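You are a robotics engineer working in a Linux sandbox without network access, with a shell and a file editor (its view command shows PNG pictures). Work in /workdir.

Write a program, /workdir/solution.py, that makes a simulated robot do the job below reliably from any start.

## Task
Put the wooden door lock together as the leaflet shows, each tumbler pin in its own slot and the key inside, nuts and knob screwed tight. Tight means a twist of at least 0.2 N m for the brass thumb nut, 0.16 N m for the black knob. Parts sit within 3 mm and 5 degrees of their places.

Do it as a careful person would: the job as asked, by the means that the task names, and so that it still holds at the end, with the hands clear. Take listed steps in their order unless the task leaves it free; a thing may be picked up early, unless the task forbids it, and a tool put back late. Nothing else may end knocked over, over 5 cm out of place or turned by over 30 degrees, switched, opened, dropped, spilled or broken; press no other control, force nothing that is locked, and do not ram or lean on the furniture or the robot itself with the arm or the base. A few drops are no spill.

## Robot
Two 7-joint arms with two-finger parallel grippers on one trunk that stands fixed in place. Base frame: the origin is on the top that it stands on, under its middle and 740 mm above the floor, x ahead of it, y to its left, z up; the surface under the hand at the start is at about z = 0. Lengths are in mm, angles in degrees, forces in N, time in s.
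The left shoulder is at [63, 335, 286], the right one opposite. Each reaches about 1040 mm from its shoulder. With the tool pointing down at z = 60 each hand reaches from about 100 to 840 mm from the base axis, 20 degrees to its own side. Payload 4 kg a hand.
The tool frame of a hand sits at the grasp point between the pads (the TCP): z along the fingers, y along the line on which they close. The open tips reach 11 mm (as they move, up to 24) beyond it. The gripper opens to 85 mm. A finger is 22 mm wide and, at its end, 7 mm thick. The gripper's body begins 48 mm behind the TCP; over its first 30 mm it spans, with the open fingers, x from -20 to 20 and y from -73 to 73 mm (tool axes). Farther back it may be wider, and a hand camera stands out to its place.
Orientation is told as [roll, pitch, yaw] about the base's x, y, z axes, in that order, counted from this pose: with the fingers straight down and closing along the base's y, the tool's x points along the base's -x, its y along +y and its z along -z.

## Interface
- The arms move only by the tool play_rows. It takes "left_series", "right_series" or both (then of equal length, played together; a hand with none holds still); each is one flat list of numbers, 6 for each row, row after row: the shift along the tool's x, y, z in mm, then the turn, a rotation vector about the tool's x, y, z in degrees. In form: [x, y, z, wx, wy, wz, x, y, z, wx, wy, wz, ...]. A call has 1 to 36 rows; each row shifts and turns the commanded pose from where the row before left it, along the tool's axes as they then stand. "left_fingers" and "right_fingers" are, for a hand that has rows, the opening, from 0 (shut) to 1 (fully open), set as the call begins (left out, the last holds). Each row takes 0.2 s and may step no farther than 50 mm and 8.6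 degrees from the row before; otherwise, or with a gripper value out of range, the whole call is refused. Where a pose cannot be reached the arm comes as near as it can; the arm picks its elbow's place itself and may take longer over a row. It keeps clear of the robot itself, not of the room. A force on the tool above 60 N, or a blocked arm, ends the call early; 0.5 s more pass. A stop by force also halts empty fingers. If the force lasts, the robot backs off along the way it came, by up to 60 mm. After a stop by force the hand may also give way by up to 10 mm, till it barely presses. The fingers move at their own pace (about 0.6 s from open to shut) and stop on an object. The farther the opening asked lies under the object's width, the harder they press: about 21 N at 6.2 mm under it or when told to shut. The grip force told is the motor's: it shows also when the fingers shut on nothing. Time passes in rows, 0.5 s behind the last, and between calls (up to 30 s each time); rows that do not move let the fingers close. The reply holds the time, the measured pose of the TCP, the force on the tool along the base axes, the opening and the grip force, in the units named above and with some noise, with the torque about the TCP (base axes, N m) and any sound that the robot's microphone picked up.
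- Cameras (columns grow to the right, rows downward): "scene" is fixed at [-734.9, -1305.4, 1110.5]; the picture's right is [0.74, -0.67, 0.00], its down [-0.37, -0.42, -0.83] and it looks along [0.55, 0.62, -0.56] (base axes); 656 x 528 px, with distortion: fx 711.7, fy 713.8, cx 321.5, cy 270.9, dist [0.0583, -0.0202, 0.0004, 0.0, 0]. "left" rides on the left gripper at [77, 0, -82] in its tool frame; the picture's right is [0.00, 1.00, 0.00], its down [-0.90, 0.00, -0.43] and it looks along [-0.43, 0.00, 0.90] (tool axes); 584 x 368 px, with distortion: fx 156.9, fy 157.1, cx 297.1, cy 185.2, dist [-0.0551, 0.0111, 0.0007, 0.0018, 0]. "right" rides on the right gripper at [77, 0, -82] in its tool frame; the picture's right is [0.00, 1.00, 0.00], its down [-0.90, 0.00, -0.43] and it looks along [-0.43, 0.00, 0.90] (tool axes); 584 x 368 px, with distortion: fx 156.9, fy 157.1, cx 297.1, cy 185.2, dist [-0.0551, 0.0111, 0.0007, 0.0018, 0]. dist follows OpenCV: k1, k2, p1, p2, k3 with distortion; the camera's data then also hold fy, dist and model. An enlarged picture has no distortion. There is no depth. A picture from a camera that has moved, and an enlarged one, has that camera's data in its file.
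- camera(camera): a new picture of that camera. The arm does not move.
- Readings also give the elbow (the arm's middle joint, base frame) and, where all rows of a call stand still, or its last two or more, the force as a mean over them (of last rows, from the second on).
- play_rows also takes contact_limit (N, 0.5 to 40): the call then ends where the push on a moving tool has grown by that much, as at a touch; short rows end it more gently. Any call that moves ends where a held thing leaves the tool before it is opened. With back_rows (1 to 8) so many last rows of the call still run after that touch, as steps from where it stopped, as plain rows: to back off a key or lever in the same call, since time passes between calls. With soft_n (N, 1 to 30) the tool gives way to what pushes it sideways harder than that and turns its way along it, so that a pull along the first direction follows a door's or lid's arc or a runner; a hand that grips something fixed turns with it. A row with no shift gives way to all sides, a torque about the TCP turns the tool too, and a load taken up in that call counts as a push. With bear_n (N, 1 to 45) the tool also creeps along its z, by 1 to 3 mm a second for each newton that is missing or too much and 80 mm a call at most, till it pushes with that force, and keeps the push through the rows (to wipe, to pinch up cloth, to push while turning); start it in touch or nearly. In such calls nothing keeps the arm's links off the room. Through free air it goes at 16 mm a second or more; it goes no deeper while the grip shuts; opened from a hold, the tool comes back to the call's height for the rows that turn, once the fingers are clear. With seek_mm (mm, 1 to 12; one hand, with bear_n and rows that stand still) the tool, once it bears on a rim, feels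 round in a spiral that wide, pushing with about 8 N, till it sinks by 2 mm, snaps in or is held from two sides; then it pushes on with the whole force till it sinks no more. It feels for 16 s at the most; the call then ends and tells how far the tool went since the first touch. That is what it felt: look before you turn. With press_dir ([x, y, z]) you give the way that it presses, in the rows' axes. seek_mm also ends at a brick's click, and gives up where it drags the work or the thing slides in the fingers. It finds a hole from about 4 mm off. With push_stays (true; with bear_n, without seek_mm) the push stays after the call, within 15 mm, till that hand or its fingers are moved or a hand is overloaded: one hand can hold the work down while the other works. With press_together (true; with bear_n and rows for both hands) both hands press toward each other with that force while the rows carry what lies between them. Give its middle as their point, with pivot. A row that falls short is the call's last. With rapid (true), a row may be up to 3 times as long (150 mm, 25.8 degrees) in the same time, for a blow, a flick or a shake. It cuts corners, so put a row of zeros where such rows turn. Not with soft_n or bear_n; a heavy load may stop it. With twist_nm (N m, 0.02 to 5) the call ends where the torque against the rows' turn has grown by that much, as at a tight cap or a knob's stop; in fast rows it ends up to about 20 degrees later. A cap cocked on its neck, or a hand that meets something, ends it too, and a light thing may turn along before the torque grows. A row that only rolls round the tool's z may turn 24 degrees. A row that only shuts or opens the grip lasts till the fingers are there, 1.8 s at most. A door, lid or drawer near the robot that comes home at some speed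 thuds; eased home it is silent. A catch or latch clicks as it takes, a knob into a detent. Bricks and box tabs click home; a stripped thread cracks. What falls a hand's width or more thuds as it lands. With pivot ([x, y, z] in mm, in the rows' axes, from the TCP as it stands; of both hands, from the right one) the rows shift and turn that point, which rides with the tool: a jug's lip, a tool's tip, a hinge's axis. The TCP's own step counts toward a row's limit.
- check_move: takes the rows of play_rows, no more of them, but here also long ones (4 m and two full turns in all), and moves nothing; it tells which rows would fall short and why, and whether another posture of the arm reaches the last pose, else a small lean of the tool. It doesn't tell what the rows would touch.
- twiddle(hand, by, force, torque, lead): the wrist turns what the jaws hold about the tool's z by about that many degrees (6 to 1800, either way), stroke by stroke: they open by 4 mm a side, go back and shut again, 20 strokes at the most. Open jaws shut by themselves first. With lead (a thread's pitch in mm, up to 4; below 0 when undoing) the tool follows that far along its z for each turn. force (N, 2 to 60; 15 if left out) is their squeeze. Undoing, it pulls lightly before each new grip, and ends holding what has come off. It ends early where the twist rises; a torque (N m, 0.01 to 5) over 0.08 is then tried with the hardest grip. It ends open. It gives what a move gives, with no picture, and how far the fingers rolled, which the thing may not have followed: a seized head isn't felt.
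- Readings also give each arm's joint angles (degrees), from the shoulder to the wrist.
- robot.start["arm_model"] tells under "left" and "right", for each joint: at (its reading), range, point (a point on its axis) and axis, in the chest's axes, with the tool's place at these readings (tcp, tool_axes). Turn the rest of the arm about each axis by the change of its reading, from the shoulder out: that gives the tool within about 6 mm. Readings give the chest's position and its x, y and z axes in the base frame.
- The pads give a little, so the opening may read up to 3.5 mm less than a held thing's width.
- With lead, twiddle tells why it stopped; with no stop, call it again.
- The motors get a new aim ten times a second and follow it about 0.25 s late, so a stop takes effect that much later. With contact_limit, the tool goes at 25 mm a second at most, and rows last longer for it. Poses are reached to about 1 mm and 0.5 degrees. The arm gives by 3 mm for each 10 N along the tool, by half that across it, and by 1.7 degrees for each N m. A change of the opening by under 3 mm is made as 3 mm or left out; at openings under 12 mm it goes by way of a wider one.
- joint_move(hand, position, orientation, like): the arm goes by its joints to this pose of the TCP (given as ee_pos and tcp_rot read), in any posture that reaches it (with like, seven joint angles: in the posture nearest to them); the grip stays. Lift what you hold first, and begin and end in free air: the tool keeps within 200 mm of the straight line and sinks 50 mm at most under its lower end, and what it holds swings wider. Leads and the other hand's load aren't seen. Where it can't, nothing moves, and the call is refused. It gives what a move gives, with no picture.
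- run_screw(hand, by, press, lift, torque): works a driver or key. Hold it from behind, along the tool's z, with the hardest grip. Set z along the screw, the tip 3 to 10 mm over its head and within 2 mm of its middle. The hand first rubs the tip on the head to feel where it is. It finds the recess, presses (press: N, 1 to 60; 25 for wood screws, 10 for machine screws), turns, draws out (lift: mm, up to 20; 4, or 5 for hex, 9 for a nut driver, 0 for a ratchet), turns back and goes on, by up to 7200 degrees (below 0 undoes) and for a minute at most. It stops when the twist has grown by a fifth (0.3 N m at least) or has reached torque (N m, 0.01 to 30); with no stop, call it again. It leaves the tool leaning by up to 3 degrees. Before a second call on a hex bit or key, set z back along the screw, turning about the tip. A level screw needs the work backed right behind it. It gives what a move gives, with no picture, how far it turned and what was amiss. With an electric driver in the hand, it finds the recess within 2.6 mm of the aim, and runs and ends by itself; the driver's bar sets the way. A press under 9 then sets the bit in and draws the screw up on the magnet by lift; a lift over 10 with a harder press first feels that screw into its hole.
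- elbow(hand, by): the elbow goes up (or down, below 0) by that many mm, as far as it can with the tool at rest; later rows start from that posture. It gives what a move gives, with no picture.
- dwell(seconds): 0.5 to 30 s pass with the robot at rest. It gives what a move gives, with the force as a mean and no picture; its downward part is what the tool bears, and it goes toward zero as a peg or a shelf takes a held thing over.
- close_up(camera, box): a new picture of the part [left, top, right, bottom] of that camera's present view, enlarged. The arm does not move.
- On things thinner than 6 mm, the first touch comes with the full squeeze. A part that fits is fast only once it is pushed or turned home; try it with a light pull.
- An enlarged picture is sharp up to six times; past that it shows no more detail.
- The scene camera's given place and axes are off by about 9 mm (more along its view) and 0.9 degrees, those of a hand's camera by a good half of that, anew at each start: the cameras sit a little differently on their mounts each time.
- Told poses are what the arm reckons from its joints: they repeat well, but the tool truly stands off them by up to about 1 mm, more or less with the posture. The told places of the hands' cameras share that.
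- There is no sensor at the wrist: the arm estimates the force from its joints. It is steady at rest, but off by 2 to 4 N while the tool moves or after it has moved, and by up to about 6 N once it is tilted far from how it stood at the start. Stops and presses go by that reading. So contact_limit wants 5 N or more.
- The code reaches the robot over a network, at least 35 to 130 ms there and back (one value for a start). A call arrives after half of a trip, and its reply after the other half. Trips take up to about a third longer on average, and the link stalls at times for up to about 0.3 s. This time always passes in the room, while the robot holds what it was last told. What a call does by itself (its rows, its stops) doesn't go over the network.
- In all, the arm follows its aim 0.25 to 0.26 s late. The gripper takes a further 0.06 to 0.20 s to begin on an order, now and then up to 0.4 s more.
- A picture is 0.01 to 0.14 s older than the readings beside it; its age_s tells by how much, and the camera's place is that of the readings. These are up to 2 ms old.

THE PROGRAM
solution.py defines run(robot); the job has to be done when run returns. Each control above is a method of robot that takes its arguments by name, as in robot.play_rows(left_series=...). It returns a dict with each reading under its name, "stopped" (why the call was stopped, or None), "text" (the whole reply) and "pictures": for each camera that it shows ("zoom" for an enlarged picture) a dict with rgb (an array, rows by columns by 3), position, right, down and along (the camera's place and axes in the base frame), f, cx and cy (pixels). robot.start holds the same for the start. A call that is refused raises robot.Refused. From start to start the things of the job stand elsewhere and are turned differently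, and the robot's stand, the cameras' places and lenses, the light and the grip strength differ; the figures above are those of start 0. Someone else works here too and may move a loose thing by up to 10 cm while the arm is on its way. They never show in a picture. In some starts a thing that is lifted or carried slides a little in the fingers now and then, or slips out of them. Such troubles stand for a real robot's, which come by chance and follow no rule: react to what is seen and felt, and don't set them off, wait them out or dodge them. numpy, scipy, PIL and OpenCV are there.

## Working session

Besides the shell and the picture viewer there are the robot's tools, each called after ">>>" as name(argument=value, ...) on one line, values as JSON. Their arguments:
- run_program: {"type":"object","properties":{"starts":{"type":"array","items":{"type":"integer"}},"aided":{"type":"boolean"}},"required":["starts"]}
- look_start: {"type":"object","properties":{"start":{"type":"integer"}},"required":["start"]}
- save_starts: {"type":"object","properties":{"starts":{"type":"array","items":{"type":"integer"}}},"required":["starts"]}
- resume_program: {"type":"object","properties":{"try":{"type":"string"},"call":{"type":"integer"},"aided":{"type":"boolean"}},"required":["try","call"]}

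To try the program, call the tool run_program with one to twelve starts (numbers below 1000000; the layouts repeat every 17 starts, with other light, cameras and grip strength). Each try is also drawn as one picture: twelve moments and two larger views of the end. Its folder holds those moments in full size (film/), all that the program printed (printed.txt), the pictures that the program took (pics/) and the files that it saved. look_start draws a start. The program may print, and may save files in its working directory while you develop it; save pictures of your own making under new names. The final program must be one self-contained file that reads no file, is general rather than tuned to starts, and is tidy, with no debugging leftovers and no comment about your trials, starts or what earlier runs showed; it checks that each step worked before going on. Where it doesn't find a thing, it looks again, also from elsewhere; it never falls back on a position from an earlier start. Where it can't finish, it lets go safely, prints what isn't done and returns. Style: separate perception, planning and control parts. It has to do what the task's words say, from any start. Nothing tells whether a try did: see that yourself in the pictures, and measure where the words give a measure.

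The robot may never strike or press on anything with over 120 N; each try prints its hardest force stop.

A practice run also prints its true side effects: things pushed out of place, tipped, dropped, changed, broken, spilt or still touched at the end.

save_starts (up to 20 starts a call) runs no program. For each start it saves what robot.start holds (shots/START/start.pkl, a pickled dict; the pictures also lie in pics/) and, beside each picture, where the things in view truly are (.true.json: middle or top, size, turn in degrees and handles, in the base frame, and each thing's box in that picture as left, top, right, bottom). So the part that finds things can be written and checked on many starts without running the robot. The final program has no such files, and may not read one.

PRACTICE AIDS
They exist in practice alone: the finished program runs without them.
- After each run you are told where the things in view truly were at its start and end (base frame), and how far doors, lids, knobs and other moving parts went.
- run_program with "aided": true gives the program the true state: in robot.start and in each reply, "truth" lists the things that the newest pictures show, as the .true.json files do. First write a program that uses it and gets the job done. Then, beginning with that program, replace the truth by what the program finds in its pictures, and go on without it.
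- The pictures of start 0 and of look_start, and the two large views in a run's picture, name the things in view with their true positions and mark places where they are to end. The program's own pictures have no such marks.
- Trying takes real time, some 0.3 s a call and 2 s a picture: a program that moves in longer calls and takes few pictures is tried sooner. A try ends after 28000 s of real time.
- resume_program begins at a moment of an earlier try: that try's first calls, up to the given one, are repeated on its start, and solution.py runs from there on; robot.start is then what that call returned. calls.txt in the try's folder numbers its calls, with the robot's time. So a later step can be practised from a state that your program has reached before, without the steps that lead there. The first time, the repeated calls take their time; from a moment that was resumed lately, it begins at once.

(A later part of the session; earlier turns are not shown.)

```bash
cd /workdir && cat src/e_job.py | tail -n +331; cat src/ZZ_debug.py; cat dev/t_relief.py
```

```text
            self.set_down(self.transfer.put)
        elif on_stud(self.seat, self.part.pose, self.shop.lock):
            self.finish(self.shop.lock, again=True)
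        else:
            self.carry_over()
            self.finish(self.insert())

    def take(self):
        """Close the fingers on the part. Tells whether it still lay as planned."""
        arm, part, pick = self.arm, self.part, self.transfer.pick
        on_part = inv(part.pose) @ pick.pose @ pick.hold
        planned = part.pose @ on_part
        self.shop.send(arm, pick.posture, lifted(planned, pick.rise))
        arm.set_fingers(pick.opening)
        self.scout.check_resting(arm, part)
        tool = part.pose @ self.unturned(on_part, planned)
        if not alike(tool, planned, 6, 6):
            return False
        arm.move(lifted(tool, min(36, pick.rise)))
        if arm.feel(tool):
            raise Setback(f"the fingers met something on their way to the {part.kind.name}")
        picture = arm.picture(surroundings(part.kind.shape, part.pose))
        seen = sight_loose(part.kind, part.pose, picture, self.shop.covers(part))
        note("below", part.kind.name, show(inv(part.pose) @ seen.pose), seen.support)  #DBG
        keep("resting", [picture], kind=part.kind.name, guess=part.pose, pose=seen.pose)  #DBG
        if seen.support < LIKELY or not alike(UPRIGHT, seat_error(part.kind, seen.pose, part.pose), 4, 5):
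            raise Setback(f"the {part.kind.name} has been moved")
        arm.set_fingers(0)
        note("gripped", arm.opening, arm.reading("gripper_force"))  #DBG
        return True

    def leave_squared(self):
        """Let go of a part that the fingers have only turned into line, and see how it lies."""
        self.part.pose = self.transfer.pick.pose
        self.let_go(self.transfer.pick)
        self.scout.check_resting(self.arm, self.part)

    def unturned(self, on_part, planned):
        """The tool's pose on the part, for the turn of the part that is nearest to the plan."""
        turns = range(0, 360, 2) if self.part.kind.turns == ROUND else self.part.kind.turns
        return max((spin(Z, turn) @ on_part for turn in turns), key=lambda pose: np.trace(
            (inv(planned) @ self.part.pose @ pose)[:3, :3]))

    def load(self):
        """Points of the held part in the tool's frame, or None."""
        return None if self.held is None else carry(self.held, self.part.kind.shape.skin)

    def rise(self, height):
        arm = self.arm
        arm.move(self.shop.room(arm, self.part).way_up(arm.aim, height, arm.opening, self.load()), 20)

    def carry_over(self):
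        arm, pick = self.arm, self.transfer.pick
        self.held, self.part.pose = inv(pick.hold), None
        self.rise(pick.rise)
        self.held = self.scout.check_held(arm, self.part, self.held)
        inject(self)  #DBG
        self.bring(self.transfer.put)

    def bring(self, access):
        """Carry the part over the place where it is to go."""
        hover = lifted(access.pose @ inv(self.held), access.rise)
        self.shop.travel(self.arm, access.posture, hover, self.load())

    def let_go(self, access):
        arm, self.held, self.opening = self.arm, None, access.opening
        arm.move(lifted(arm.aim, max(0.0, arm.tool[2, 3] - arm.aim[2, 3])))
        arm.set_fingers(access.opening)
        arm.move(lifted(arm.aim, 14), 5)
        arm.move(lifted(arm.aim, access.rise - 14), 20)

    def set_down(self, access):
        arm = self.arm
        self.held = self.scout.check_held(arm, self.part, self.held)
        tool = access.pose @ inv(self.held)
        if arm.feel(lifted(tool, 5)) and arm.tool[2, 3] > tool[2, 3] + 7:
            raise Setback(f"something is in the way of the {self.part.kind.name}")
        arm.feel(lifted(tool, -2), 1.5)
        self.let_go(access)
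        bottom = carry(access.pose, self.part.kind.shape.skin)[:, 2].min()
        self.shop.note_place(self.part, lifted(access.pose, -bottom * (bottom < 6)))
        self.scout.check_resting(arm, self.part)

    def insert(self):
        """Lower the held part into its seat, or onto its stud. Gives the lock's pose as this arm reckons."""
        arm, part, seat, scout = self.arm, self.part, self.seat, self.scout
        local = inv(self.shop.lock) @ self.transfer.put.pose
        depth = seat.rim - local[2, 3]

        def error():
            return inv(lock @ local) @ arm.tool @ self.held

        def is_in():
            return error()[2, 3] < (depth - 2.5 if seat.thread else 1.5) and lean(error()) < 3

        for nudge in ((0, 0), (0, 0), (0.6, 0.6), (-0.6, -0.6), (0.6, -0.6), (-0.6, 0.6)):
            for height in (depth + 4, depth + 3):
                self.held = scout.check_held(arm, part, self.held)
                point = place_of(arm.tool) * (1, 1, 0) + seat.rim * Z
                lock = scout.check_lock(arm, point, [(part.kind.shape, arm.tool @ self.held)])
                tool = lock @ shift(*nudge) @ local @ inv(self.held)
                note("off", show(error()))  #DBG
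                arm.move(lifted(tool, height), 15)
            touched = arm.feel(lifted(tool, 4), 2.5) or arm.feel(lifted(tool, -2), 1.5)
            note("down", touched, show(error()), arm.reading("wrist_force"))  #DBG
            if seat.thread and touched and not is_in():
                arm.seek()
            self.held = scout.check_held(arm, part, self.held, self.shop.bodies())
            note("seated", show(error()))  #DBG
            if is_in():
                return lock
            arm.move(lifted(arm.aim, depth + 12 - error()[2, 3]), 10)
        raise Setback(f"the {part.kind.name} doesn't go in")

    def screw(self, lock):
        """Turn the held part down its stud, stroke by stroke, till it has stood fast three times running.

        A last stroke goes on to half as much twist again, or till the fingers slip."""
        arm, thread, put = self.arm, self.seat.thread, self.transfer.put
        self.held, self.opening = None, put.opening
        point = place_of(lock @ self.seat.pose)
        midway = shift(*point) @ spin(Z, heading(put.pose)) @ put.hold
        (back, forth), height = put.sweep, self.part.pose[2, 3] - point[2]
        angle, stops = 0.0, 0
        while stops < 3 and height > -3 * thread.pitch:
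            sink = np.clip(height, 0, thread.pitch * (forth - angle) / 360)
            turned, stopped = arm.turn(point, forth - angle, sink, twist_nm=thread.twist)
            angle, height = angle + turned, height - thread.pitch * max(turned, 20) / 360
            stops = 1 + stops * (turned < 50) if stopped and "torque" in stopped else 0
            note("stroke", round(turned), 0, height, stops)  #DBG
            arm.set_fingers(put.opening)
            arm.home_in(lifted(about(point, -angle) @ midway, max(height, 0)))
            arm.turn(point, -back - angle)
            angle = -back
            arm.set_fingers(0)
            if not arm.holds(self.transfer.width):
                raise Setback(f"the {self.part.kind.name} is off its stud")
        arm.turn(point, back + min(forth, 24), twist_nm=1.5 * thread.twist)
        note("stroke", round(back + heading(midway @ inv(arm.tool))), 0, height, 9)  #DBG

    def finish(self, lock, again=False):
        """Screw the part tight if it has a thread, let go of it and see that it sits.

        A screwed part that seems to stand a little high is left to be turned again, but only once."""
        part, seat = self.part, self.seat
        if seat.thread:
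            part.pose = part.pose if self.held is None else self.arm.tool @ self.held
            lock = shift(*(place_of(part.pose) - place_of(lock @ seat.pose))[:2]) @ lock
            self.screw(lock)
        self.let_go(self.transfer.put)
        part.pose = lock @ seat.pose
        error = self.scout.check_seated(self.arm, part, seat, lock)
        if error is None or not (seat.thread or in_seat(error)):
            raise Setback(f"the {part.kind.name} doesn't sit")
        if seat.thread and error[2, 3] > (2.6 if again else 1.2):
            part.pose = lifted(part.pose, error[2, 3])
        else:
            self.shop.put_in(part, seat)

    def back_out(self):
        """After a setback: put down what is still held, get the hand clear, and look for the part."""
        arm, part = self.arm, self.part
        if self.held is not None:
            arm.set_fingers(0)
            if arm.holds(self.transfer.width):
                self.put_back()
        place = place_of(arm.tool if part.pose is None else part.pose)
        arm.set_fingers(max(self.opening, arm.opening))
        self.rise(max(15.0, 125 - arm.aim[2, 3]))
        self.scout.hunt(part, place)

    def put_back(self):
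        """Set the part down where it came from or, failing that, right where the hand is."""
        arm = self.arm
        with contextlib.suppress(Setback):
            self.rise(np.clip(CLEAR_OF_STUDS - carry(arm.aim, self.load())[:, 2].min(), 1, 60))
            self.bring(self.transfer.pick)
        if arm.holds(self.transfer.width):
            arm.feel(lifted(arm.aim, -carry(arm.aim, self.load())[:, 2].min() - 2))
        self.held = None


class Job:
    """The leaflet's steps, one after another."""

    TRIES = 14
    REVIEWED_STEPS = (3, 4)

    def __init__(self, robot):
        self.shop = Workshop(robot)
        self.scout = Scout(self.shop)

    def empty_seats(self):
        return [seat for seat in SEATS if not any(part.seat is seat for part in self.shop.parts)]

    def planner(self, part, seat):
        shop = self.shop
        return Planner({side: shop.room(arm, part) for side, arm in shop.arms.items()},
                       {side: arm.joints for side, arm in shop.arms.items()}, part, seat, shop.lock, shop.free_places)

    def plan(self, seat):
        """The next transfer towards filling a seat, or None if a part turns out to be in it."""
        shop = self.shop
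        later = [part for part in shop.parts if part.seat and part.seat.step > seat.step]
        if later:
            part = max(later, key=lambda part: part.seat.step)
            planners, ways, part.seat = [self.planner(part, part.seat)], [Planner.relay], None
        else:
            parts = self.scout.find(seat)
            for part in parts:
                if not seat.thread and in_seat(seat_error(part.kind, part.pose, shop.lock @ seat.pose)):
                    return shop.put_in(part, seat)
            threaded = [part for part in parts if on_stud(seat, part.pose, shop.lock)]
            planners = [self.planner(part, seat) for part in threaded or parts]
            ways = [Planner.resumed] if threaded else [Planner.direct, Planner.relay, Planner.righting, Planner.skewed]
        transfer = next(filter(None, (cheapest(map(way, planners)) for way in ways)), None)
        if transfer is None:
            raise Setback(f"no hand gets at the {planners[0].kind.name}")
        return transfer

    def advance(self, seat):
        transfer = self.plan(seat)
        if transfer:
            note("PLAN", transfer.part.kind.name, transfer.side, "relay" * (transfer.seat is None), "tilt", lean(transfer.pick.pose @ transfer.pick.hold), transfer.put and (round(lean(transfer.put.pose @ transfer.put.hold)), transfer.put.opening, transfer.put.sweep), transfer.cost, transfer.pick.opening)  #DBG
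            handling = Handling(self.shop, self.scout, transfer)
            try:
                handling.carry_out()
            except Setback as setback:
                note("SETBACK", setback, show(handling.arm.tool), handling.arm.opening)  #DBG
                print(f"Trying again: {setback}.")
                save_state(self.shop, handling)  #DBG
                handling.back_out()

    def prepare(self):
        self.scout.get_bearings()
        for arm in self.shop.arms.values():
            self.scout.calibrate(arm)
        self.scout.survey(first=True)

    def assemble(self):
        tries = Counter()
        while seats := self.empty_seats():
            seat = seats[0]
            tries[id(seat)] += 1
            if tries[id(seat)] > self.TRIES:
                raise Setback(f"the {seat.kind.name} won't go in its place")
            save_state(self.shop)  #DBG
            try:
                self.advance(seat)
                if seat.step in self.REVIEWED_STEPS and all(other.step > seat.step for other in self.empty_seats()):
                    self.scout.review()
            except Setback as setback:
                note("SETBACK outer", setback)  #DBG
                print(f"Trying again: {setback}.")

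    def withdraw(self):
        """Get both hands clear of the work."""
        for arm in self.shop.parks:
            with contextlib.suppress(Setback):
                self.shop.park(arm)


def run(robot):
    job = Job(robot)
    try:
        job.prepare()
        job.assemble()
        print("The lock is together.")
    except Setback as setback:
        note("FAILED", setback)  #DBG
        print(f"Given up: {setback}. Not in place: {', '.join(seat.kind.name for seat in job.empty_seats())}.")
    job.withdraw()


import pickle, time, os, sys
np.set_printoptions(suppress=True, precision=2, linewidth=200)
_LINK = []
def note(*a):
    t = _LINK[0].readings["time_s"] if _LINK else 0
    with open("log.txt", "a") as f:
        print(f"{t:7.1f} #{_CALLS[0]}", *[np.round(x, 2) if isinstance(x, (float, np.floating)) else x for x in a], file=f)
def pack(p):
    return dict(rgb=p.rgb, f=p.lens.focal[0], cx=p.lens.centre[0], cy=p.lens.centre[1], tool=p.tool, mount=p.camera.mount, opening=p.opening)
def unpack(d):
    cam = Camera.__new__(Camera); cam.mount = d["mount"]; cam.told_mount = d["mount"]; cam.lens = Lens(d)
    e = d["tool"] @ d["mount"]
    return Picture(dict(d, position=e[:3, 3], right=e[:3, 0], down=e[:3, 1], along=e[:3, 2]), cam, d["tool"][:3, 3], d.get("opening", 85))
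_N = [0]
def keep(name, pictures, **more):
    _N[0] += 1
    os.makedirs("k", exist_ok=True)
    pickle.dump(dict(more, pictures=[pack(p) for p in pictures], truth=_LINK[0].readings.get("truth")), open(f"k/{_N[0]:03d}_{name}.pkl", "wb"))
    note("kept", f"{_N[0]:03d}_{name}")
def show(pose):
    t = to_twist(pose)
    return "[%.2f %.2f %.2f | %.2f %.2f %.2f]" % tuple(t)

_CALLS = [0]
def heard(control, reply):
    _CALLS[0] += 1
    for line in reply.get("text", "").split("\n"):
        if any(w in line.lower() for w in ("sound", "heard", "thud", "click", "crack")):
            note("  HEARD", line)

def save_state(shop, handling=None):
    os.makedirs("st", exist_ok=True)
    start = {k: v for k, v in shop.link.robot.start.items() if k != "pictures"}
    start["pictures"] = {s: dict(shop.link.robot.start["pictures"][s], rgb=np.zeros((368, 584, 0), np.uint8)) for s in shop.arms}
    d = dict(start=start, readings={k: v for k, v in shop.link.readings.items() if k != "pictures"}, lock=shop.lock, leaflet=shop.leaflet, bench=shop.bench, parks={a.side: j for a, j in shop.parks.items()},
             mounts={s: a.camera.mount for s, a in shop.arms.items()}, aims={s: a.aim for s, a in shop.arms.items()},
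             parts=[(p.pose, next((i for i, s in enumerate(SEATS) if s is p.seat), None)) for p in shop.parts], calls=_CALLS[0])
    if handling:
        T = handling.transfer
        d["handling"] = (T.side, shop.parts.index(T.part), T.width, tuple(T.pick), tuple(T.put), next((i for i, s in enumerate(SEATS) if s is T.seat), None), handling.held, handling.opening)
    pickle.dump(d, open(f"st/{_CALLS[0]:04d}{'h' if handling else ''}.pkl", "wb"))

def load_state(robot, d):
    class Proxy:
        start = d["start"]
        def __getattr__(self, name): return getattr(robot, name)
    job = Job(Proxy()); shop = job.shop
    shop.link.readings.update(d["readings"]); _CALLS[0] = d["calls"]
    shop.lock, shop.leaflet, shop.bench = d["lock"], d["leaflet"], d["bench"]
    for s, a in shop.arms.items():
        shop.parks[a], a.camera.mount, a.aim = d["parks"][s], d["mounts"][s], d["aims"][s]
    for p, (pose, i) in zip(shop.parts, d["parts"]):
        p.pose, p.seat = pose, None if i is None else SEATS[i]
    handling = None
    if "handling" in d:
        side, k, width, pick, put, i, held, opening = d["handling"]
        handling = Handling(shop, job.scout, Transfer(0, side, shop.parts[k], width, Access(*pick), Access(*put), None if i is None else SEATS[i]))
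        handling.held, handling.opening = held, opening
    return job, handling

FAULTS = 0.0
_RNG = np.random.default_rng()
_DROPS = Counter()
def inject(h):
    """Practice only: let the part fall somewhere along its way."""
    name = h.part.kind.name
    if h.seat is None or _DROPS[name] >= (2 if name == "nut" else 1) or _RNG.random() > FAULTS:
        return
    _DROPS[name] += 1
    arm, put = h.arm, h.transfer.put
    router = Router(h.shop.room(arm, parked=False), arm.joints, put.posture, arm.opening, h.load())
    way = [arm.joints] + next(router.ways())
    at = _RNG.uniform(0.35, 1.0) * (len(way) - 1); i = min(int(at), len(way) - 2)
    for stop in way[1:i + 1] + [way[i] + (at - i) * (way[i + 1] - way[i])]:
        arm.swing_to(stop)
    tilted = lifted(arm.aim, _RNG.uniform(5, 40)) @ spin(_RNG.normal(size=3) * (1, 1, 0), 9.0 if h.part.kind.shape.radius < 60 else 3.0)
    if router.room.hand_clearance(tilted, 60, h.load()) > 8 and arm.kinematics.stretch(tilted) < 700:
        arm.move(tilted)
    arm.set_fingers(min(85, h.transfer.width + 8)); arm.set_fingers(0)
    raise Setback("INJECTED drop")

def true_of(kind, place):
    word = {"front board": "front board", "bar": "sliding bar", "key": "key", "nut": "nut", "knob": "knob"}.get(kind.name, kind.name.replace(" pin", " tumbler"))
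    T = [t for t in _LINK[0].readings.get("truth") or [] if word in t["name"]]
    T = sorted(T, key=lambda t: norm(np.array(t["centre"][:2]) - place[:2]))[:1]
    return [{k: v for k, v in t.items() if k not in ("name", "box", "size", "handles", "boxes")} for t in T]
from t_stereo import *
from scipy.ndimage import gaussian_filter
def sphere(n):
    k=np.arange(n)+0.5; z=1-2*k/n; return np.c_[np.sqrt(1-z*z)*np.cos(2.39996*k),np.sqrt(1-z*z)*np.sin(2.39996*k),z]
RNG=np.random.default_rng()
@functools.cache
def surface(shape,n=160):
    P=RNG.uniform(shape.low-1,shape.high+1,(40000,3)); d=shape.distance(P); P,d=P[(d>0)&(d<1)][:n],d[(d>0)&(d<1)][:n]
    N=np.stack([shape.distance(P+0.01*a)-d for a in np.eye(3)],1); N/=norm(N,axis=1,keepdims=True)
    return (P-N*d[:,None]-shape.middle).T.astype(np.float32),N.T.astype(np.float32)
@functools.cache
def aspects(shape,m=72):
    U=sphere(300); out=[]
    for u in U:
        p,d=shape.edges_from(shape.middle+260*u); k=np.abs(d@u)<0.9; p,d=p[k],d[k]
        w=1/np.sqrt(((d@d.T)**2).sum(1)); i=np.searchsorted(np.cumsum(w)/w.sum(),(np.arange(m)+0.5)/m)
        out.append(np.r_[p[i]-shape.middle,p[i]+d[i]-shape.middle].T)
    return U.T.astype(np.float32),np.array(out,np.float32)
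class Relief:
    LEVEL=30.0
    def __init__(self,stands,centre,half,cell,known):
        plans=[PlanView(P,shift(*centre[:2]),(-half,-half),(half,half),cell) for P in stands]
        self.eyes=[place_of(P[0].eye) for P in stands]; self.layers=[p.layer(self.LEVEL) for p in plans]
        self.low,self.cell=np.r_[centre[:2]-half,-6.0],np.array([cell,cell,3.0]); self.size=np.array([*plans[0].size,40])
        axes=[self.low[i]+self.cell[i]*np.arange(self.size[i]) for i in range(3)]
        match=np.stack([self.agreement(h) for h in axes[2]],2)
        gap=np.broadcast_to(axes[2].astype(np.float32),self.size).copy()
        for shape,pose in known:
            c=carry(pose,shape.corners); box=tuple(slice(*np.searchsorted(a,(lo-8,hi+8))) for a,lo,hi in zip(axes,c.min(0),c.max(0)))
            gap[box]=np.minimum(gap[box],shape.distance(carry(inv(pose),grid(*(a[s] for a,s in zip(axes,box))))).reshape(gap[box].shape))
        ev=np.where(match>0,match*np.clip(gap/6-0.2,0.1,1)*np.clip(1-(match.max(2,keepdims=True)-match)/0.25,0,1),0.3*match)
        self.ev=gaussian_filter(np.pad(ev[1:-1,1:-1,1:-1],1),1.0); self.solid=(gap<-2.5).astype(np.float32); self.solid[:,:,-1]=1
        self.edges={s:[np.pad(gaussian_filter(l[0],s)[1:-1,1:-1],1)*(1+s) for l in self.layers] for s in (0.5,1.5)}
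    def agreement(self,h):
        V=[]
        for eye,(_,col,shown) in zip(self.eyes,self.layers):
            k=(eye[2]-self.LEVEL)/(eye[2]-h); foot=(eye-self.low)[1::-1]/self.cell[0]; M=np.c_[k*np.eye(2),(1-k)*foot]
            im,ok=(cv2.warpAffine(a.astype(np.float32),M,a.shape[1::-1],flags=cv2.INTER_LINEAR|cv2.WARP_INVERSE_MAP) for a in (col,shown))
            V.append((im-cv2.GaussianBlur(im,(0,0),1.5),cv2.erode(ok,np.ones((7,7)))))
        box=lambda a:cv2.GaussianBlur(a.sum(2),(0,0),1.3)
        num=den=0
        for (a,oa),(b,ob) in itertools.combinations(V,2):
            num=num+oa*ob*(2*box(a*b)/(box(a*a+b*b)+EPS)-0.3); den=den+oa*ob
        return num/(den+1.0)
    def bulk(self,shape,R,t):
        P,N=surface(shape)
        idx=np.clip(((R@P+(t-self.low)[...,None].astype(np.float32))/self.cell[:,None].astype(np.float32)+0.5).astype(np.int32),0,(self.size[:,None]-1).astype(np.int32))
        flat=(idx[:,0]*self.size[1]+idx[:,1])*self.size[2]+idx[:,2]
        return (np.maximum(R[:,2]@N,0)*self.ev.take(flat)-0.3*self.solid.take(flat)).mean(-1)
    def outline(self,shape,R,t,blur):
        U,table=aspects(shape); total=0
        for eye,E in zip(self.eyes,self.edges[blur]):
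            off=(t-eye).astype(np.float32); q=R@table[(np.einsum('ni,nij->nj',-off,R)@U).argmax(1)]+off[...,None]
            xy=q[:,:2]*(np.float32((self.LEVEL-eye[2])/self.cell[0])/q[:,2:]); a,b=np.split(xy,2,2); d=b-a
            i=np.clip((a+((eye-self.low)[:2,None]/self.cell[0]+0.5).astype(np.float32)).astype(np.int32),0,self.size[0]-1)
            e=E.take(i[:,0]*self.size[1]+i[:,1]); x,y=d[:,0],d[:,1]
            total=total+((e.real*(y*y-x*x)-2*e.imag*x*y)/(x*x+y*y+1e-6)).mean(1)
        return total/len(self.eyes)
    def propose(self,shape,count):
        P,N=surface(shape); w=np.maximum(gaussian_filter(self.ev,(3,3,0)),0).ravel().astype(float)**3
        n=50000; R=Rotation.random(3*n,RNG).as_matrix().astype(np.float32); R=R[np.ptp(R[:,2]@shape.corners.T,axis=1)<115][:n]; n=len(R)
        spot=(RNG.random((n,P.shape[1]))*(R[:,2]@N>0.4)).argmax(1)
        t=self.low+self.cell*np.c_[np.unravel_index(RNG.choice(len(w),n,p=w/w.sum()),self.size)]-np.einsum('nij,jn->ni',R,P[:,spot])
        s=np.concatenate([self.bulk(shape,R[i:i+5000],t[i:i+5000]) for i in range(0,n,5000)]); top=np.argsort(-s)[:400]; R,t=R[top],t[top]
        size=(shape.high-shape.low)/2; lever=np.array([norm(np.delete(size,i)) for i in range(3)]); K=12
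        for it,step in enumerate(np.r_[np.geomspace(8,3,10),np.geomspace(4,0.8,40)]):
            n=len(R); k=RNG.normal(size=(n,K,6))*(RNG.random((n,K,6))<0.45)*step*np.r_[1/lever,np.sqrt(size/size.min())]; k[:,0]=0
            if it>=10:
                k[:,1:3,:3]=np.eye(3)[size.argmax()]*RNG.uniform(-np.pi,np.pi,(n,2,1)); k[:,3,:3]=np.pi*np.eye(3)[RNG.integers(3,size=n)]
                k[:,4:6,3:]=np.eye(3)[size.argmax()]*RNG.normal(size=(n,2,1))*size.max()/4; k[:,4:6,:3]=0
            Rc=(R[:,None]@Rotation.from_rotvec(k[...,:3].reshape(-1,3)).as_matrix().reshape(n,K,3,3).astype(np.float32)).reshape(-1,3,3)
            tc=(t[:,None]+np.einsum('nij,nkj->nki',R,k[...,3:])).reshape(-1,3)
            s=self.bulk(shape,Rc,tc)
            if it>=10: s=np.maximum(s,1e-4)**0.5*self.outline(shape,Rc,tc,1.5 if step>1.8 else 0.5)
            pick=np.arange(n)*K+s.reshape(n,K).argmax(1); R,t,s=Rc[pick],tc[pick],s[pick]
        out=[]
        for i in np.argsort(-s):
            pose=shift(*t[i]); pose[:3,:3]=Rotation.from_matrix(R[i]).as_matrix(); pose=pose@shift(*-shape.middle)
            if not any(alike(pose,o.pose,5,12) for o in out): out.append(Sighting(pose,s[i]))
            if len(out)==count: break
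        return out
EPS=3e-4
if __name__=='__main__':
  for run,k in [a.split(':') for a in sys.argv[1:]]:
    D=[load_wide(f) for f in hunt_files(run,int(k))]; d,_,kind,covers,T=D[0]; t0=time.time(); shape=kind.shape
    stands=[x[1] for x in D]; rel=Relief(stands,d['place']*(1,1,0),d['reach']+shape.radius,2.0,covers); t1=time.time()
    leads=rel.propose(shape,16); t2=time.time(); res=[]
    for i,(g,sc) in enumerate(leads):
        core=carry(g,shape.core); P=[p for S in stands for p in S if p.shows(core).mean()>0.15]
        if P:
            s=fit(shape,g,P,UNBOUND,(3,1.5,0.7),covers,shift(*core.mean(0))); res.append((s.support,i,sc,s.pose))
    print(run,round(t1-t0),round(t2-t1),round(time.time()-t2),'s truth',[(t['centre'],t['yaw'],t['tilt']) for t in T],'best lead %.3f'%leads[0].support)
    for sup,i,sc,p in sorted(res,key=lambda r:-r[0])[:4]: print('   %.2f rank %d sc %.3f'%(sup,i,sc),carry(p,shape.middle).round(),'yaw %.0f tilt %.0f'%(heading(p),np.degrees(np.arccos(p[2,2]))))
```

```bash
cd /workdir && ls runs | tail -30; ls runs/$(ls runs | tail -1); cat dev/ed.py dev/s.sh; grep -h -A3 "SETBACK" runs/01[0-9]*/log.txt runs/02[01]*/log.txt 2>/dev/null | grep -E "SETBACK" | cut -c1-200 | head -60
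```

```text
014_start1
014_start9
015_start0
015_start1
015_start12
015_start3
015_start7
015_start9
016_start1
017_start34
017_start35
017_start36
017_start38
017_start44
017_start46
018_start34
019_start34
020_start34
021_start35
021_start36
021_start38
021_start40
021_start44
021_start50
022_start0
022_start20
022_start22
022_start25
022_start28
022_start32
calls.txt
film
film.png
k
log.txt
pics
printed.txt
solution.py
st
a,b,c,d,e=[f'/workdir/src/{n}.py' for n in ('a_models','b_perception','c_planning','d_control','e_job')]
def sub(path, old, new):
    s=open(path).read()
    assert s.count(old)==1, (path, old, s.count(old))
    open(path,'w').write(s.replace(old,new))
def span(path, first, after, new):
    s=open(path).read()
    assert s.count(first)==1, (first, s.count(first))
    i=s.index(first); j=s.index(after,i) if after else len(s)
    open(path,'w').write(s[:i]+new+s[j:])
#!/bin/bash
# short summary of the runs with this prefix
for d in /workdir/runs/$1*; do echo "== $(basename $d) t=$(tail -1 $d/log.txt | cut -c1-14) | $(tail -1 $d/printed.txt | cut -c1-200)"; grep -E "SETBACK|FAILED|HUNT|HEARD|seek|REFUSED" $d/log.txt | cut -c1-${2:-170}; done
  127.7 #47 SETBACK the left arm was stopped: stopped (left hand): the held thing left the tool; the commanded pose is now the measured one [311.70 -245.80 128.60 | -128.22 125.97 -2.77] 0.0
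  330.1 #202 SETBACK the fingers didn't close on the front board [924.10 -63.50 46.10 | 135.19 -51.40 71.51] 28.7
  348.5 #215 SETBACK the left arm was stopped: stopped in row 5 (left hand): the arm was blocked; the commanded pose is now the measured one [908.30 -58.20 53.70 | 133.31 -56.69 64.35] 26.0
  226.7 #116 SETBACK [346.59 107.93   0.  ] [323.90 110.00 105.30 | 179.62 -8.00 -0.01] 34.1
  211.4 #100 SETBACK the left arm was stopped: stopped (left hand): the held thing left the tool; the commanded pose is now the measured one [463.10 -38.40 142.20 | -104.73 146.29 0.09] 0.0
  955.1 #569 SETBACK the fingers met something on their way to the knob [574.00 197.80 56.00 | -120.84 121.05 12.70] 48.9
  255.5 #150 SETBACK the left arm was stopped: stopped (left hand): the held thing left the tool; the commanded pose is now the measured one [315.50 168.20 108.70 | -179.54 -11.61 0.32] 0.0
  787.5 #459 SETBACK the right arm was stopped: stopped in row 5 (right hand): the held thing left the tool; the commanded pose is now the measured one [496.30 -274.70 91.70 | -173.65 46.37 -0.27] 0.0
 1083.3 #609 SETBACK the nut doesn't get tight [286.20 -51.60 86.00 | 23.65 178.41 0.31] 25.6
 1137.7 #639 SETBACK the right arm finds no clear way [109.60 -603.50 395.10 | -177.25 31.25 0.15] 36.0
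 1152.2 #646 SETBACK the right arm finds no clear way [109.60 -603.60 410.40 | -177.25 31.25 0.15] 85.0
 1166.1 #653 SETBACK the right arm finds no clear way [109.60 -603.80 425.10 | -177.25 31.25 0.15] 85.0
  190.0 #100 SETBACK the left arm finds no clear way [86.90 -58.50 107.50 | -132.47 109.41 13.71] 14.1
  217.3 #120 SETBACK the left arm finds no clear way [88.60 -59.60 106.90 | -133.04 108.87 14.08] 14.1
  244.7 #140 SETBACK the left arm finds no clear way [89.20 -60.30 107.20 | -133.02 108.68 14.10] 14.1
  271.7 #160 SETBACK the left arm finds no clear way [89.30 -59.70 106.90 | -132.90 109.13 14.16] 14.1
  298.8 #180 SETBACK the left arm finds no clear way [89.80 -60.50 106.80 | -132.75 108.89 13.76] 14.1
  325.8 #200 SETBACK the left arm finds no clear way [91.40 -61.40 107.00 | -133.39 108.38 14.23] 14.1
  352.9 #220 SETBACK the left arm finds no clear way [91.50 -60.80 106.70 | -133.32 108.35 14.13] 14.1
  380.2 #240 SETBACK the left arm finds no clear way [92.00 -61.40 107.70 | -133.34 108.54 14.11] 14.1
  407.5 #260 SETBACK the left arm finds no clear way [92.10 -61.50 106.90 | -133.32 108.35 14.13] 14.1
  434.6 #280 SETBACK the left arm finds no clear way [93.00 -62.50 107.10 | -133.09 108.40 13.92] 14.1
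  462.0 #300 SETBACK the left arm finds no clear way [93.80 -62.00 107.00 | -133.57 107.97 14.27] 14.1
  489.2 #320 SETBACK the left arm finds no clear way [94.00 -62.50 107.30 | -133.66 107.87 14.07] 14.1
  516.4 #340 SETBACK the left arm finds no clear way [95.10 -62.80 107.40 | -133.93 107.66 14.41] 14.1
  544.1 #360 SETBACK the left arm finds no clear way [95.70 -62.10 106.60 | -133.75 107.77 13.87] 14.1
  276.1 #144 SETBACK the black pin has been moved [464.60 159.10 39.90 | -178.98 19.13 0.00] 33.9
  171.4 #78 SETBACK the left arm finds no clear way [-17.20 -83.90 103.30 | -41.71 -119.47 -21.52] 14.0
  168.4 #65 SETBACK the left arm was stopped: stopped (left hand): the held thing left the tool; the commanded pose is now the measured one [419.70 294.60 211.10 | -179.74 8.16 -0.79] 0.0
  218.8 #104 SETBACK the red pin has been moved [150.20 185.60 39.70 | 140.38 112.67 -0.00] 34.3
  989.4 #581 SETBACK the right arm finds no clear way [638.40 -410.60 91.20 | -127.23 127.23 -0.11] 25.2
 1007.1 #592 SETBACK the right arm finds no clear way [610.70 -408.90 193.90 | 179.90 0.16 -0.16] 85.0
 1015.4 #598 SETBACK the right arm finds no clear way [610.20 -409.80 193.70 | 179.90 0.16 -0.16] 85.0
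 1023.5 #604 SETBACK the right arm finds no clear way [610.00 -409.50 193.60 | 179.90 0.16 -0.16] 85.0
 1031.6 #610 SETBACK the right arm finds no clear way [610.30 -409.60 193.50 | 179.90 0.16 -0.16] 85.0
 1039.6 #616 SETBACK the right arm finds no clear way [610.00 -408.90 193.60 | 179.90 0.16 -0.16] 85.0
 1047.4 #622 SETBACK the right arm finds no clear way [609.90 -408.80 193.80 | 179.90 0.16 -0.16] 85.0
 1055.4 #628 SETBACK the right arm finds no clear way [609.70 -408.70 194.00 | 179.90 0.16 -0.16] 85.0
 1063.5 #634 SETBACK the right arm finds no clear way [610.00 -408.80 193.80 | 179.90 0.16 -0.16] 85.0
 1071.4 #640 SETBACK the right arm finds no clear way [610.60 -408.70 193.50 | 179.90 0.16 -0.16] 85.0
 1079.1 #646 SETBACK the right arm finds no clear way [610.80 -409.00 193.70 | 179.90 0.16 -0.16] 85.0
 1087.0 #652 SETBACK the right arm finds no clear way [610.30 -408.60 193.40 | 179.90 0.16 -0.16] 85.0
 1094.9 #658 SETBACK the right arm finds no clear way [610.40 -409.30 193.60 | 179.90 0.16 -0.16] 85.0
 1103.0 #664 SETBACK the right arm finds no clear way [609.80 -409.20 193.40 | 179.90 0.16 -0.16] 85.0
  163.4 #71 SETBACK the left arm was stopped: stopped in row 5 (left hand): the held thing left the tool; the commanded pose is now the measured one [433.00 199.10 104.70 | 179.01 -16.76 0.13] 0.0
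  447.2 #287 SETBACK the right arm was stopped: stopped (right hand): the held thing left the tool; the commanded pose is now the measured one [423.80 -60.00 114.10 | 167.42 65.44 0.32] 0.0
  325.8 #216 SETBACK the fingers didn't close on the front board [922.30 -66.10 44.60 | 135.29 -51.63 71.29] 28.0
  227.6 #105 SETBACK the left arm was stopped: stopped (left hand): the held thing left the tool; the commanded pose is now the measured one [463.10 -174.50 98.40 | 178.83 1.28 -17.85] 0.0
  362.3 #233 SETBACK the front board can't be made out in the hand [884.70 -36.30 105.80 | 128.46 -61.07 66.91] 26.4
 1102.4 #584 SETBACK the right arm was stopped: stopped (right hand): the held thing left the tool; the commanded pose is now the measured one [419.10 -421.70 95.40 | -179.19 15.99 -0.01] 0.0
  218.1 #119 SETBACK the black pin has been moved [209.50 327.10 41.80 | -64.38 -132.30 -20.36] 34.3
 1235.9 #732 SETBACK the left arm was stopped: stopped in row 4 (left hand): the arm was blocked; the commanded pose is now the measured one [263.20 -278.90 87.30 | -142.55 108.97 2.69] 27.9
 1279.5 #752 SETBACK the left arm was stopped: stopped in row 4 (left hand): the arm was blocked; the commanded pose is now the measured one [262.70 -275.60 95.30 | -140.89 110.85 2.92] 27.9
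 1312.0 #771 SETBACK the left arm was stopped: stopped in row 4 (left hand): the arm was blocked; the commanded pose is now the measured one [262.70 -277.90 92.70 | -142.85 107.45 3.06] 27.9
 1349.5 #788 SETBACK the knob has been moved [263.40 -281.60 83.60 | -142.70 107.16 -0.44] 48.0
 1386.6 #805 SETBACK the left arm was stopped: stopped in row 4 (left hand): the arm was blocked; the commanded pose is now the measured one [263.20 -277.70 92.20 | -141.85 109.42 2.95] 27.9
 1425.0 #824 SETBACK the left arm was stopped: stopped in row 4 (left hand): the arm was blocked; the commanded pose is now the measured one [263.00 -277.50 96.70 | -142.30 108.59 2.77] 27.9
 1459.8 #841 SETBACK the knob has been moved [264.10 -282.80 84.30 | 142.80 -108.66 6.35] 38.5
 1497.3 #858 SETBACK the left arm was stopped: stopped in row 4 (left hand): the arm was blocked; the commanded pose is now the measured one [263.40 -277.90 95.50 | -141.63 109.45 2.76] 27.9
 1536.5 #877 SETBACK the left arm was stopped: stopped in row 4 (left hand): the arm was blocked; the commanded pose is now the measured one [263.60 -280.50 90.80 | -142.74 107.56 2.83] 27.9
```

```bash
cd /workdir && cat dev/t_stereo.py | head -12; cat dev/t_tumble.py | head -20; cat dev/t_state.py; cat dev/t_plan.py; cat dev/mkresume.py; ls dev
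```

```text
from t_tumble import *
def hunt_files(run,first):
    L=open(f'/workdir/runs/{run}/log.txt').read().split('\n'); i=next(i for i,l in enumerate(L) if f'{first:03d}_wide' in l); out=[]
    for l in L[i:]:
        if 'HUNT' in l: break
        if '_wide' in l: out.append(f"/workdir/runs/{run}/k/{l.split()[-1]}.pkl")
    return out
def relief(stands,centre,half,cell=1.5,heights=np.arange(0,100,2.0)):
    ax=np.arange(-half,half,cell); size=(len(ax),len(ax)); places=carry(centre,grid(ax,ax,[0.0]))
    tones={p:cv2.GaussianBlur(p.tone,(0,0),max(0.3,0.35*cell*p.scale(place_of(centre)))) for P in stands for p in P}
    hands={}
    for p in tones:
from common import *
import prog
WORD={"front board": "front board", "bar": "sliding bar", "key": "key", "nut": "nut", "knob": "knob"}
def load_wide(f):
    d=pickle.load(open(f,'rb')); P=[unpack(p) for p in d['pictures']]; kind=KINDS[d['kind']]
    covers=[]
    for b,dr,p in d['others']:
        s=next((s for s in [LOCK,LEAFLET]+[k.shape for k in KINDS.values()]+[t[0] for t in TRUNK] if s.boxes.shape==b.shape and s.drums.shape==dr.shape and np.allclose(s.boxes,b) and np.allclose(s.drums,dr)),None) or Shape(b.reshape(-1,6),dr)
        covers.append((s,p))
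    w=WORD.get(kind.name,kind.name.replace(' pin',' tumbler'))
    return d,P,kind,covers,[t for t in d['truth'] or [] if w in t['name']]
def tumbles(shape):
    k=np.arange(1500)+0.5; z=1-2*k/1500; a=k*2.39996; U=np.r_[np.eye(3)[::-1],-np.eye(3),np.c_[np.sqrt(1-z*z)*np.cos(a),np.sqrt(1-z*z)*np.sin(a),z]]
    C=shape.corners-shape.middle; H=U@C.T; kept=[]
    for i in np.argsort(np.ptp(H,axis=1)):
        if np.ptp(H[i])<115 and all(U[i]@U[j]<np.cos(np.radians(24)) or np.abs(H[i]-H[j]).max()>20 for j in kept): kept.append(i)
    out=[]
    for u in U[kept]:
        R=np.eye(4); R[:3,:3]=Rotation.align_vectors([Z],[u])[0].as_matrix(); out.append(R@shift(*-shape.core.mean(0)))
    return out
from t_plan import *
def load(run,st):
    r=R(); r.Refused=Exception
    return load_state(r,pickle.load(open(f'/workdir/runs/{run}/st/{st}.pkl','rb')))
if __name__=='__main__':
    job,_=load('021_start40','0563'); shop=job.shop
    true=shift(481,308)@spin(Z,1)@shift(0,-96,0)@LEAFLET_LEAN
    print('leaflet',show(inv(true)@shop.leaflet))
    T=job.plan(job.empty_seats()[0]); arm=shop.arms[T.side]; K=arm.kinematics
    print(describe(T),T.pick.posture,T.put.posture,show(T.pick.pose@T.pick.hold))
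    def report(start,way,opening,load):
        for a,b in zip([start]+way,way):
            print('leg',a,b)
            for j in np.linspace(a,b,9):
                tool=K.forward(j); body=K.body(j); d=LEAFLET.distance(carry(inv(true),body[:-3]))
                print('  ',place_of(tool).round(),'hand',round(LEAFLET.distance(carry(inv(true)@tool,hand_skin(opening))).min()),'link',d.argmin(),round(d.min()-46))
    w=next(Router(shop.room(arm,parked=False),arm.joints,T.pick.posture,36).ways()); report(arm.joints,w,36,None)
    T.part.pose=None
    w=next(Router(shop.room(arm,parked=False),T.pick.posture,T.put.posture,26).ways()); report(T.pick.posture,w,26,None)
from common import *
import prog
prog.note=lambda *a:None
NAME={'notched sliding bar':'bar','toothed wooden key':'key','lock front board':'front board','brass thumb nut':'nut','black knob':'knob',**{c+' tumbler pin':c+' pin' for c in PINS}}
LOCKS={0:(345,-240,-90),7:(345,-240,-90),11:(345,-240,-90),15:(345,260,-90),16:(296,-140,-90),4:(490,-5,0),1:(590,-5,0),5:(590,-5,0),6:(590,-5,0),8:(590,-5,0),13:(345,-190,-90)}
class R: pass
def make(s):
    r=R(); r.start=pickle.load(open(f'/workdir/shots/{s}/start.pkl','rb')); job=Job(r); shop=job.shop
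    x,y,a=LOCKS.get(s,(345,-140,-90)); shop.lock=shift(x,y)@spin(Z,a)
    for t in truth(s):
        if t['name']=='lock leaflet' and norm(np.array(t['centre'][:2])-(x,y))<420: shop.leaflet=tpose(t)@shift(0,-96,0)@LEAFLET_LEAN
        if t['name'] in NAME:
            p=next(p for p in shop.parts if p.kind.name==NAME[t['name']] and p.pose is None); shop.note_place(p,tpose(t))
    for arm in shop.arms.values():
        shop.parks[arm]=shop.room(arm,parked=False).parking(carry(shop.lock,LOCK.corners))
    for arm in shop.arms.values():
        shop.link.readings[arm.side+'_joint angles']=shop.parks[arm]
    return job
def describe(T):
    skew=abs(wrap(2*(heading(T.pick.pose)-heading(T.part.pose))))/2 if T.part.kind.turns!=ROUND else 0
    tilt=lean(T.pick.pose@T.pick.hold)
    return f"{T.part.kind.name[:3]}:{T.side[0]}"+(f"t{tilt:.0f}" if tilt>1 else '')+(f"SKEW{skew:.0f}" if skew>1 else '')+('>' if T.seat is None else '')+('' if T.put is None else f"{sum(T.put.sweep)}" if T.put.sweep else '')+(f"(o{T.pick.opening-T.width:.0f})" if T.pick.opening-T.width<19 else '')+(f"(r{T.put.opening-T.width:.0f})" if T.put and T.put.opening-T.width<9 else '')
if __name__=='__main__':
  for s in map(int,sys.argv[1:]):
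    job=make(s); out=[]; t0=time.time()
    for seat in SEATS:
        for k in range(3):
            try: T=job.plan(seat)
            except Setback as e: out.append(f'!!{e}'); break
            except Exception as e: out.append(f'!!{type(e).__name__}'); break
            out.append(describe(T))
            T.part.pose=(T.put or T.pick).pose
            if T.seat: T.part.seat=seat; break
    print(s,f'{time.time()-t0:.0f}s',' '.join(out),flush=True)
# usage: mkresume.py RUN STATE [file with extra code that may use job, shop, scout, handling]
import sys,base64,subprocess,textwrap
subprocess.run('/workdir/build.sh')
blob=base64.b64encode(open(f'/workdir/runs/{sys.argv[1]}/st/{sys.argv[2]}.pkl','rb').read()).decode()
body=open(sys.argv[3]).read() if len(sys.argv)>3 else 'if handling: handling.back_out()\njob.assemble()\njob.withdraw()\n'
open('/workdir/solution.py','w').write(open('/workdir/dev/prog.py').read()+f'''

def run(robot):
    import base64
    job, handling = load_state(robot, pickle.loads(base64.b64decode("{blob}")))
    shop, scout = job.shop, job.scout
'''+textwrap.indent(body,'    '))
__pycache__
base.py
common.py
ed.py
final.py
kin.py
locks.pkl
m_lock.py
m_parts.py
meas.py
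mkresume.py
mont.py
names.py
prog.py
s.sh
src_ctx3
t.py
t_black.py
t_black2.py
t_col.py
t_crop.py
t_dbg.py
t_find.py
t_first.py
t_gap.py
t_held.py
t_knob.py
t_leaf.py
t_lock.py
t_param.py
t_plan.py
t_rank.py
t_relief.py
t_roll.py
t_route.py
t_route2.py
t_state.py
t_stereo.py
t_sup.py
t_tumble.py
t_view.py
tri.py
v.py
x_torque.py
```

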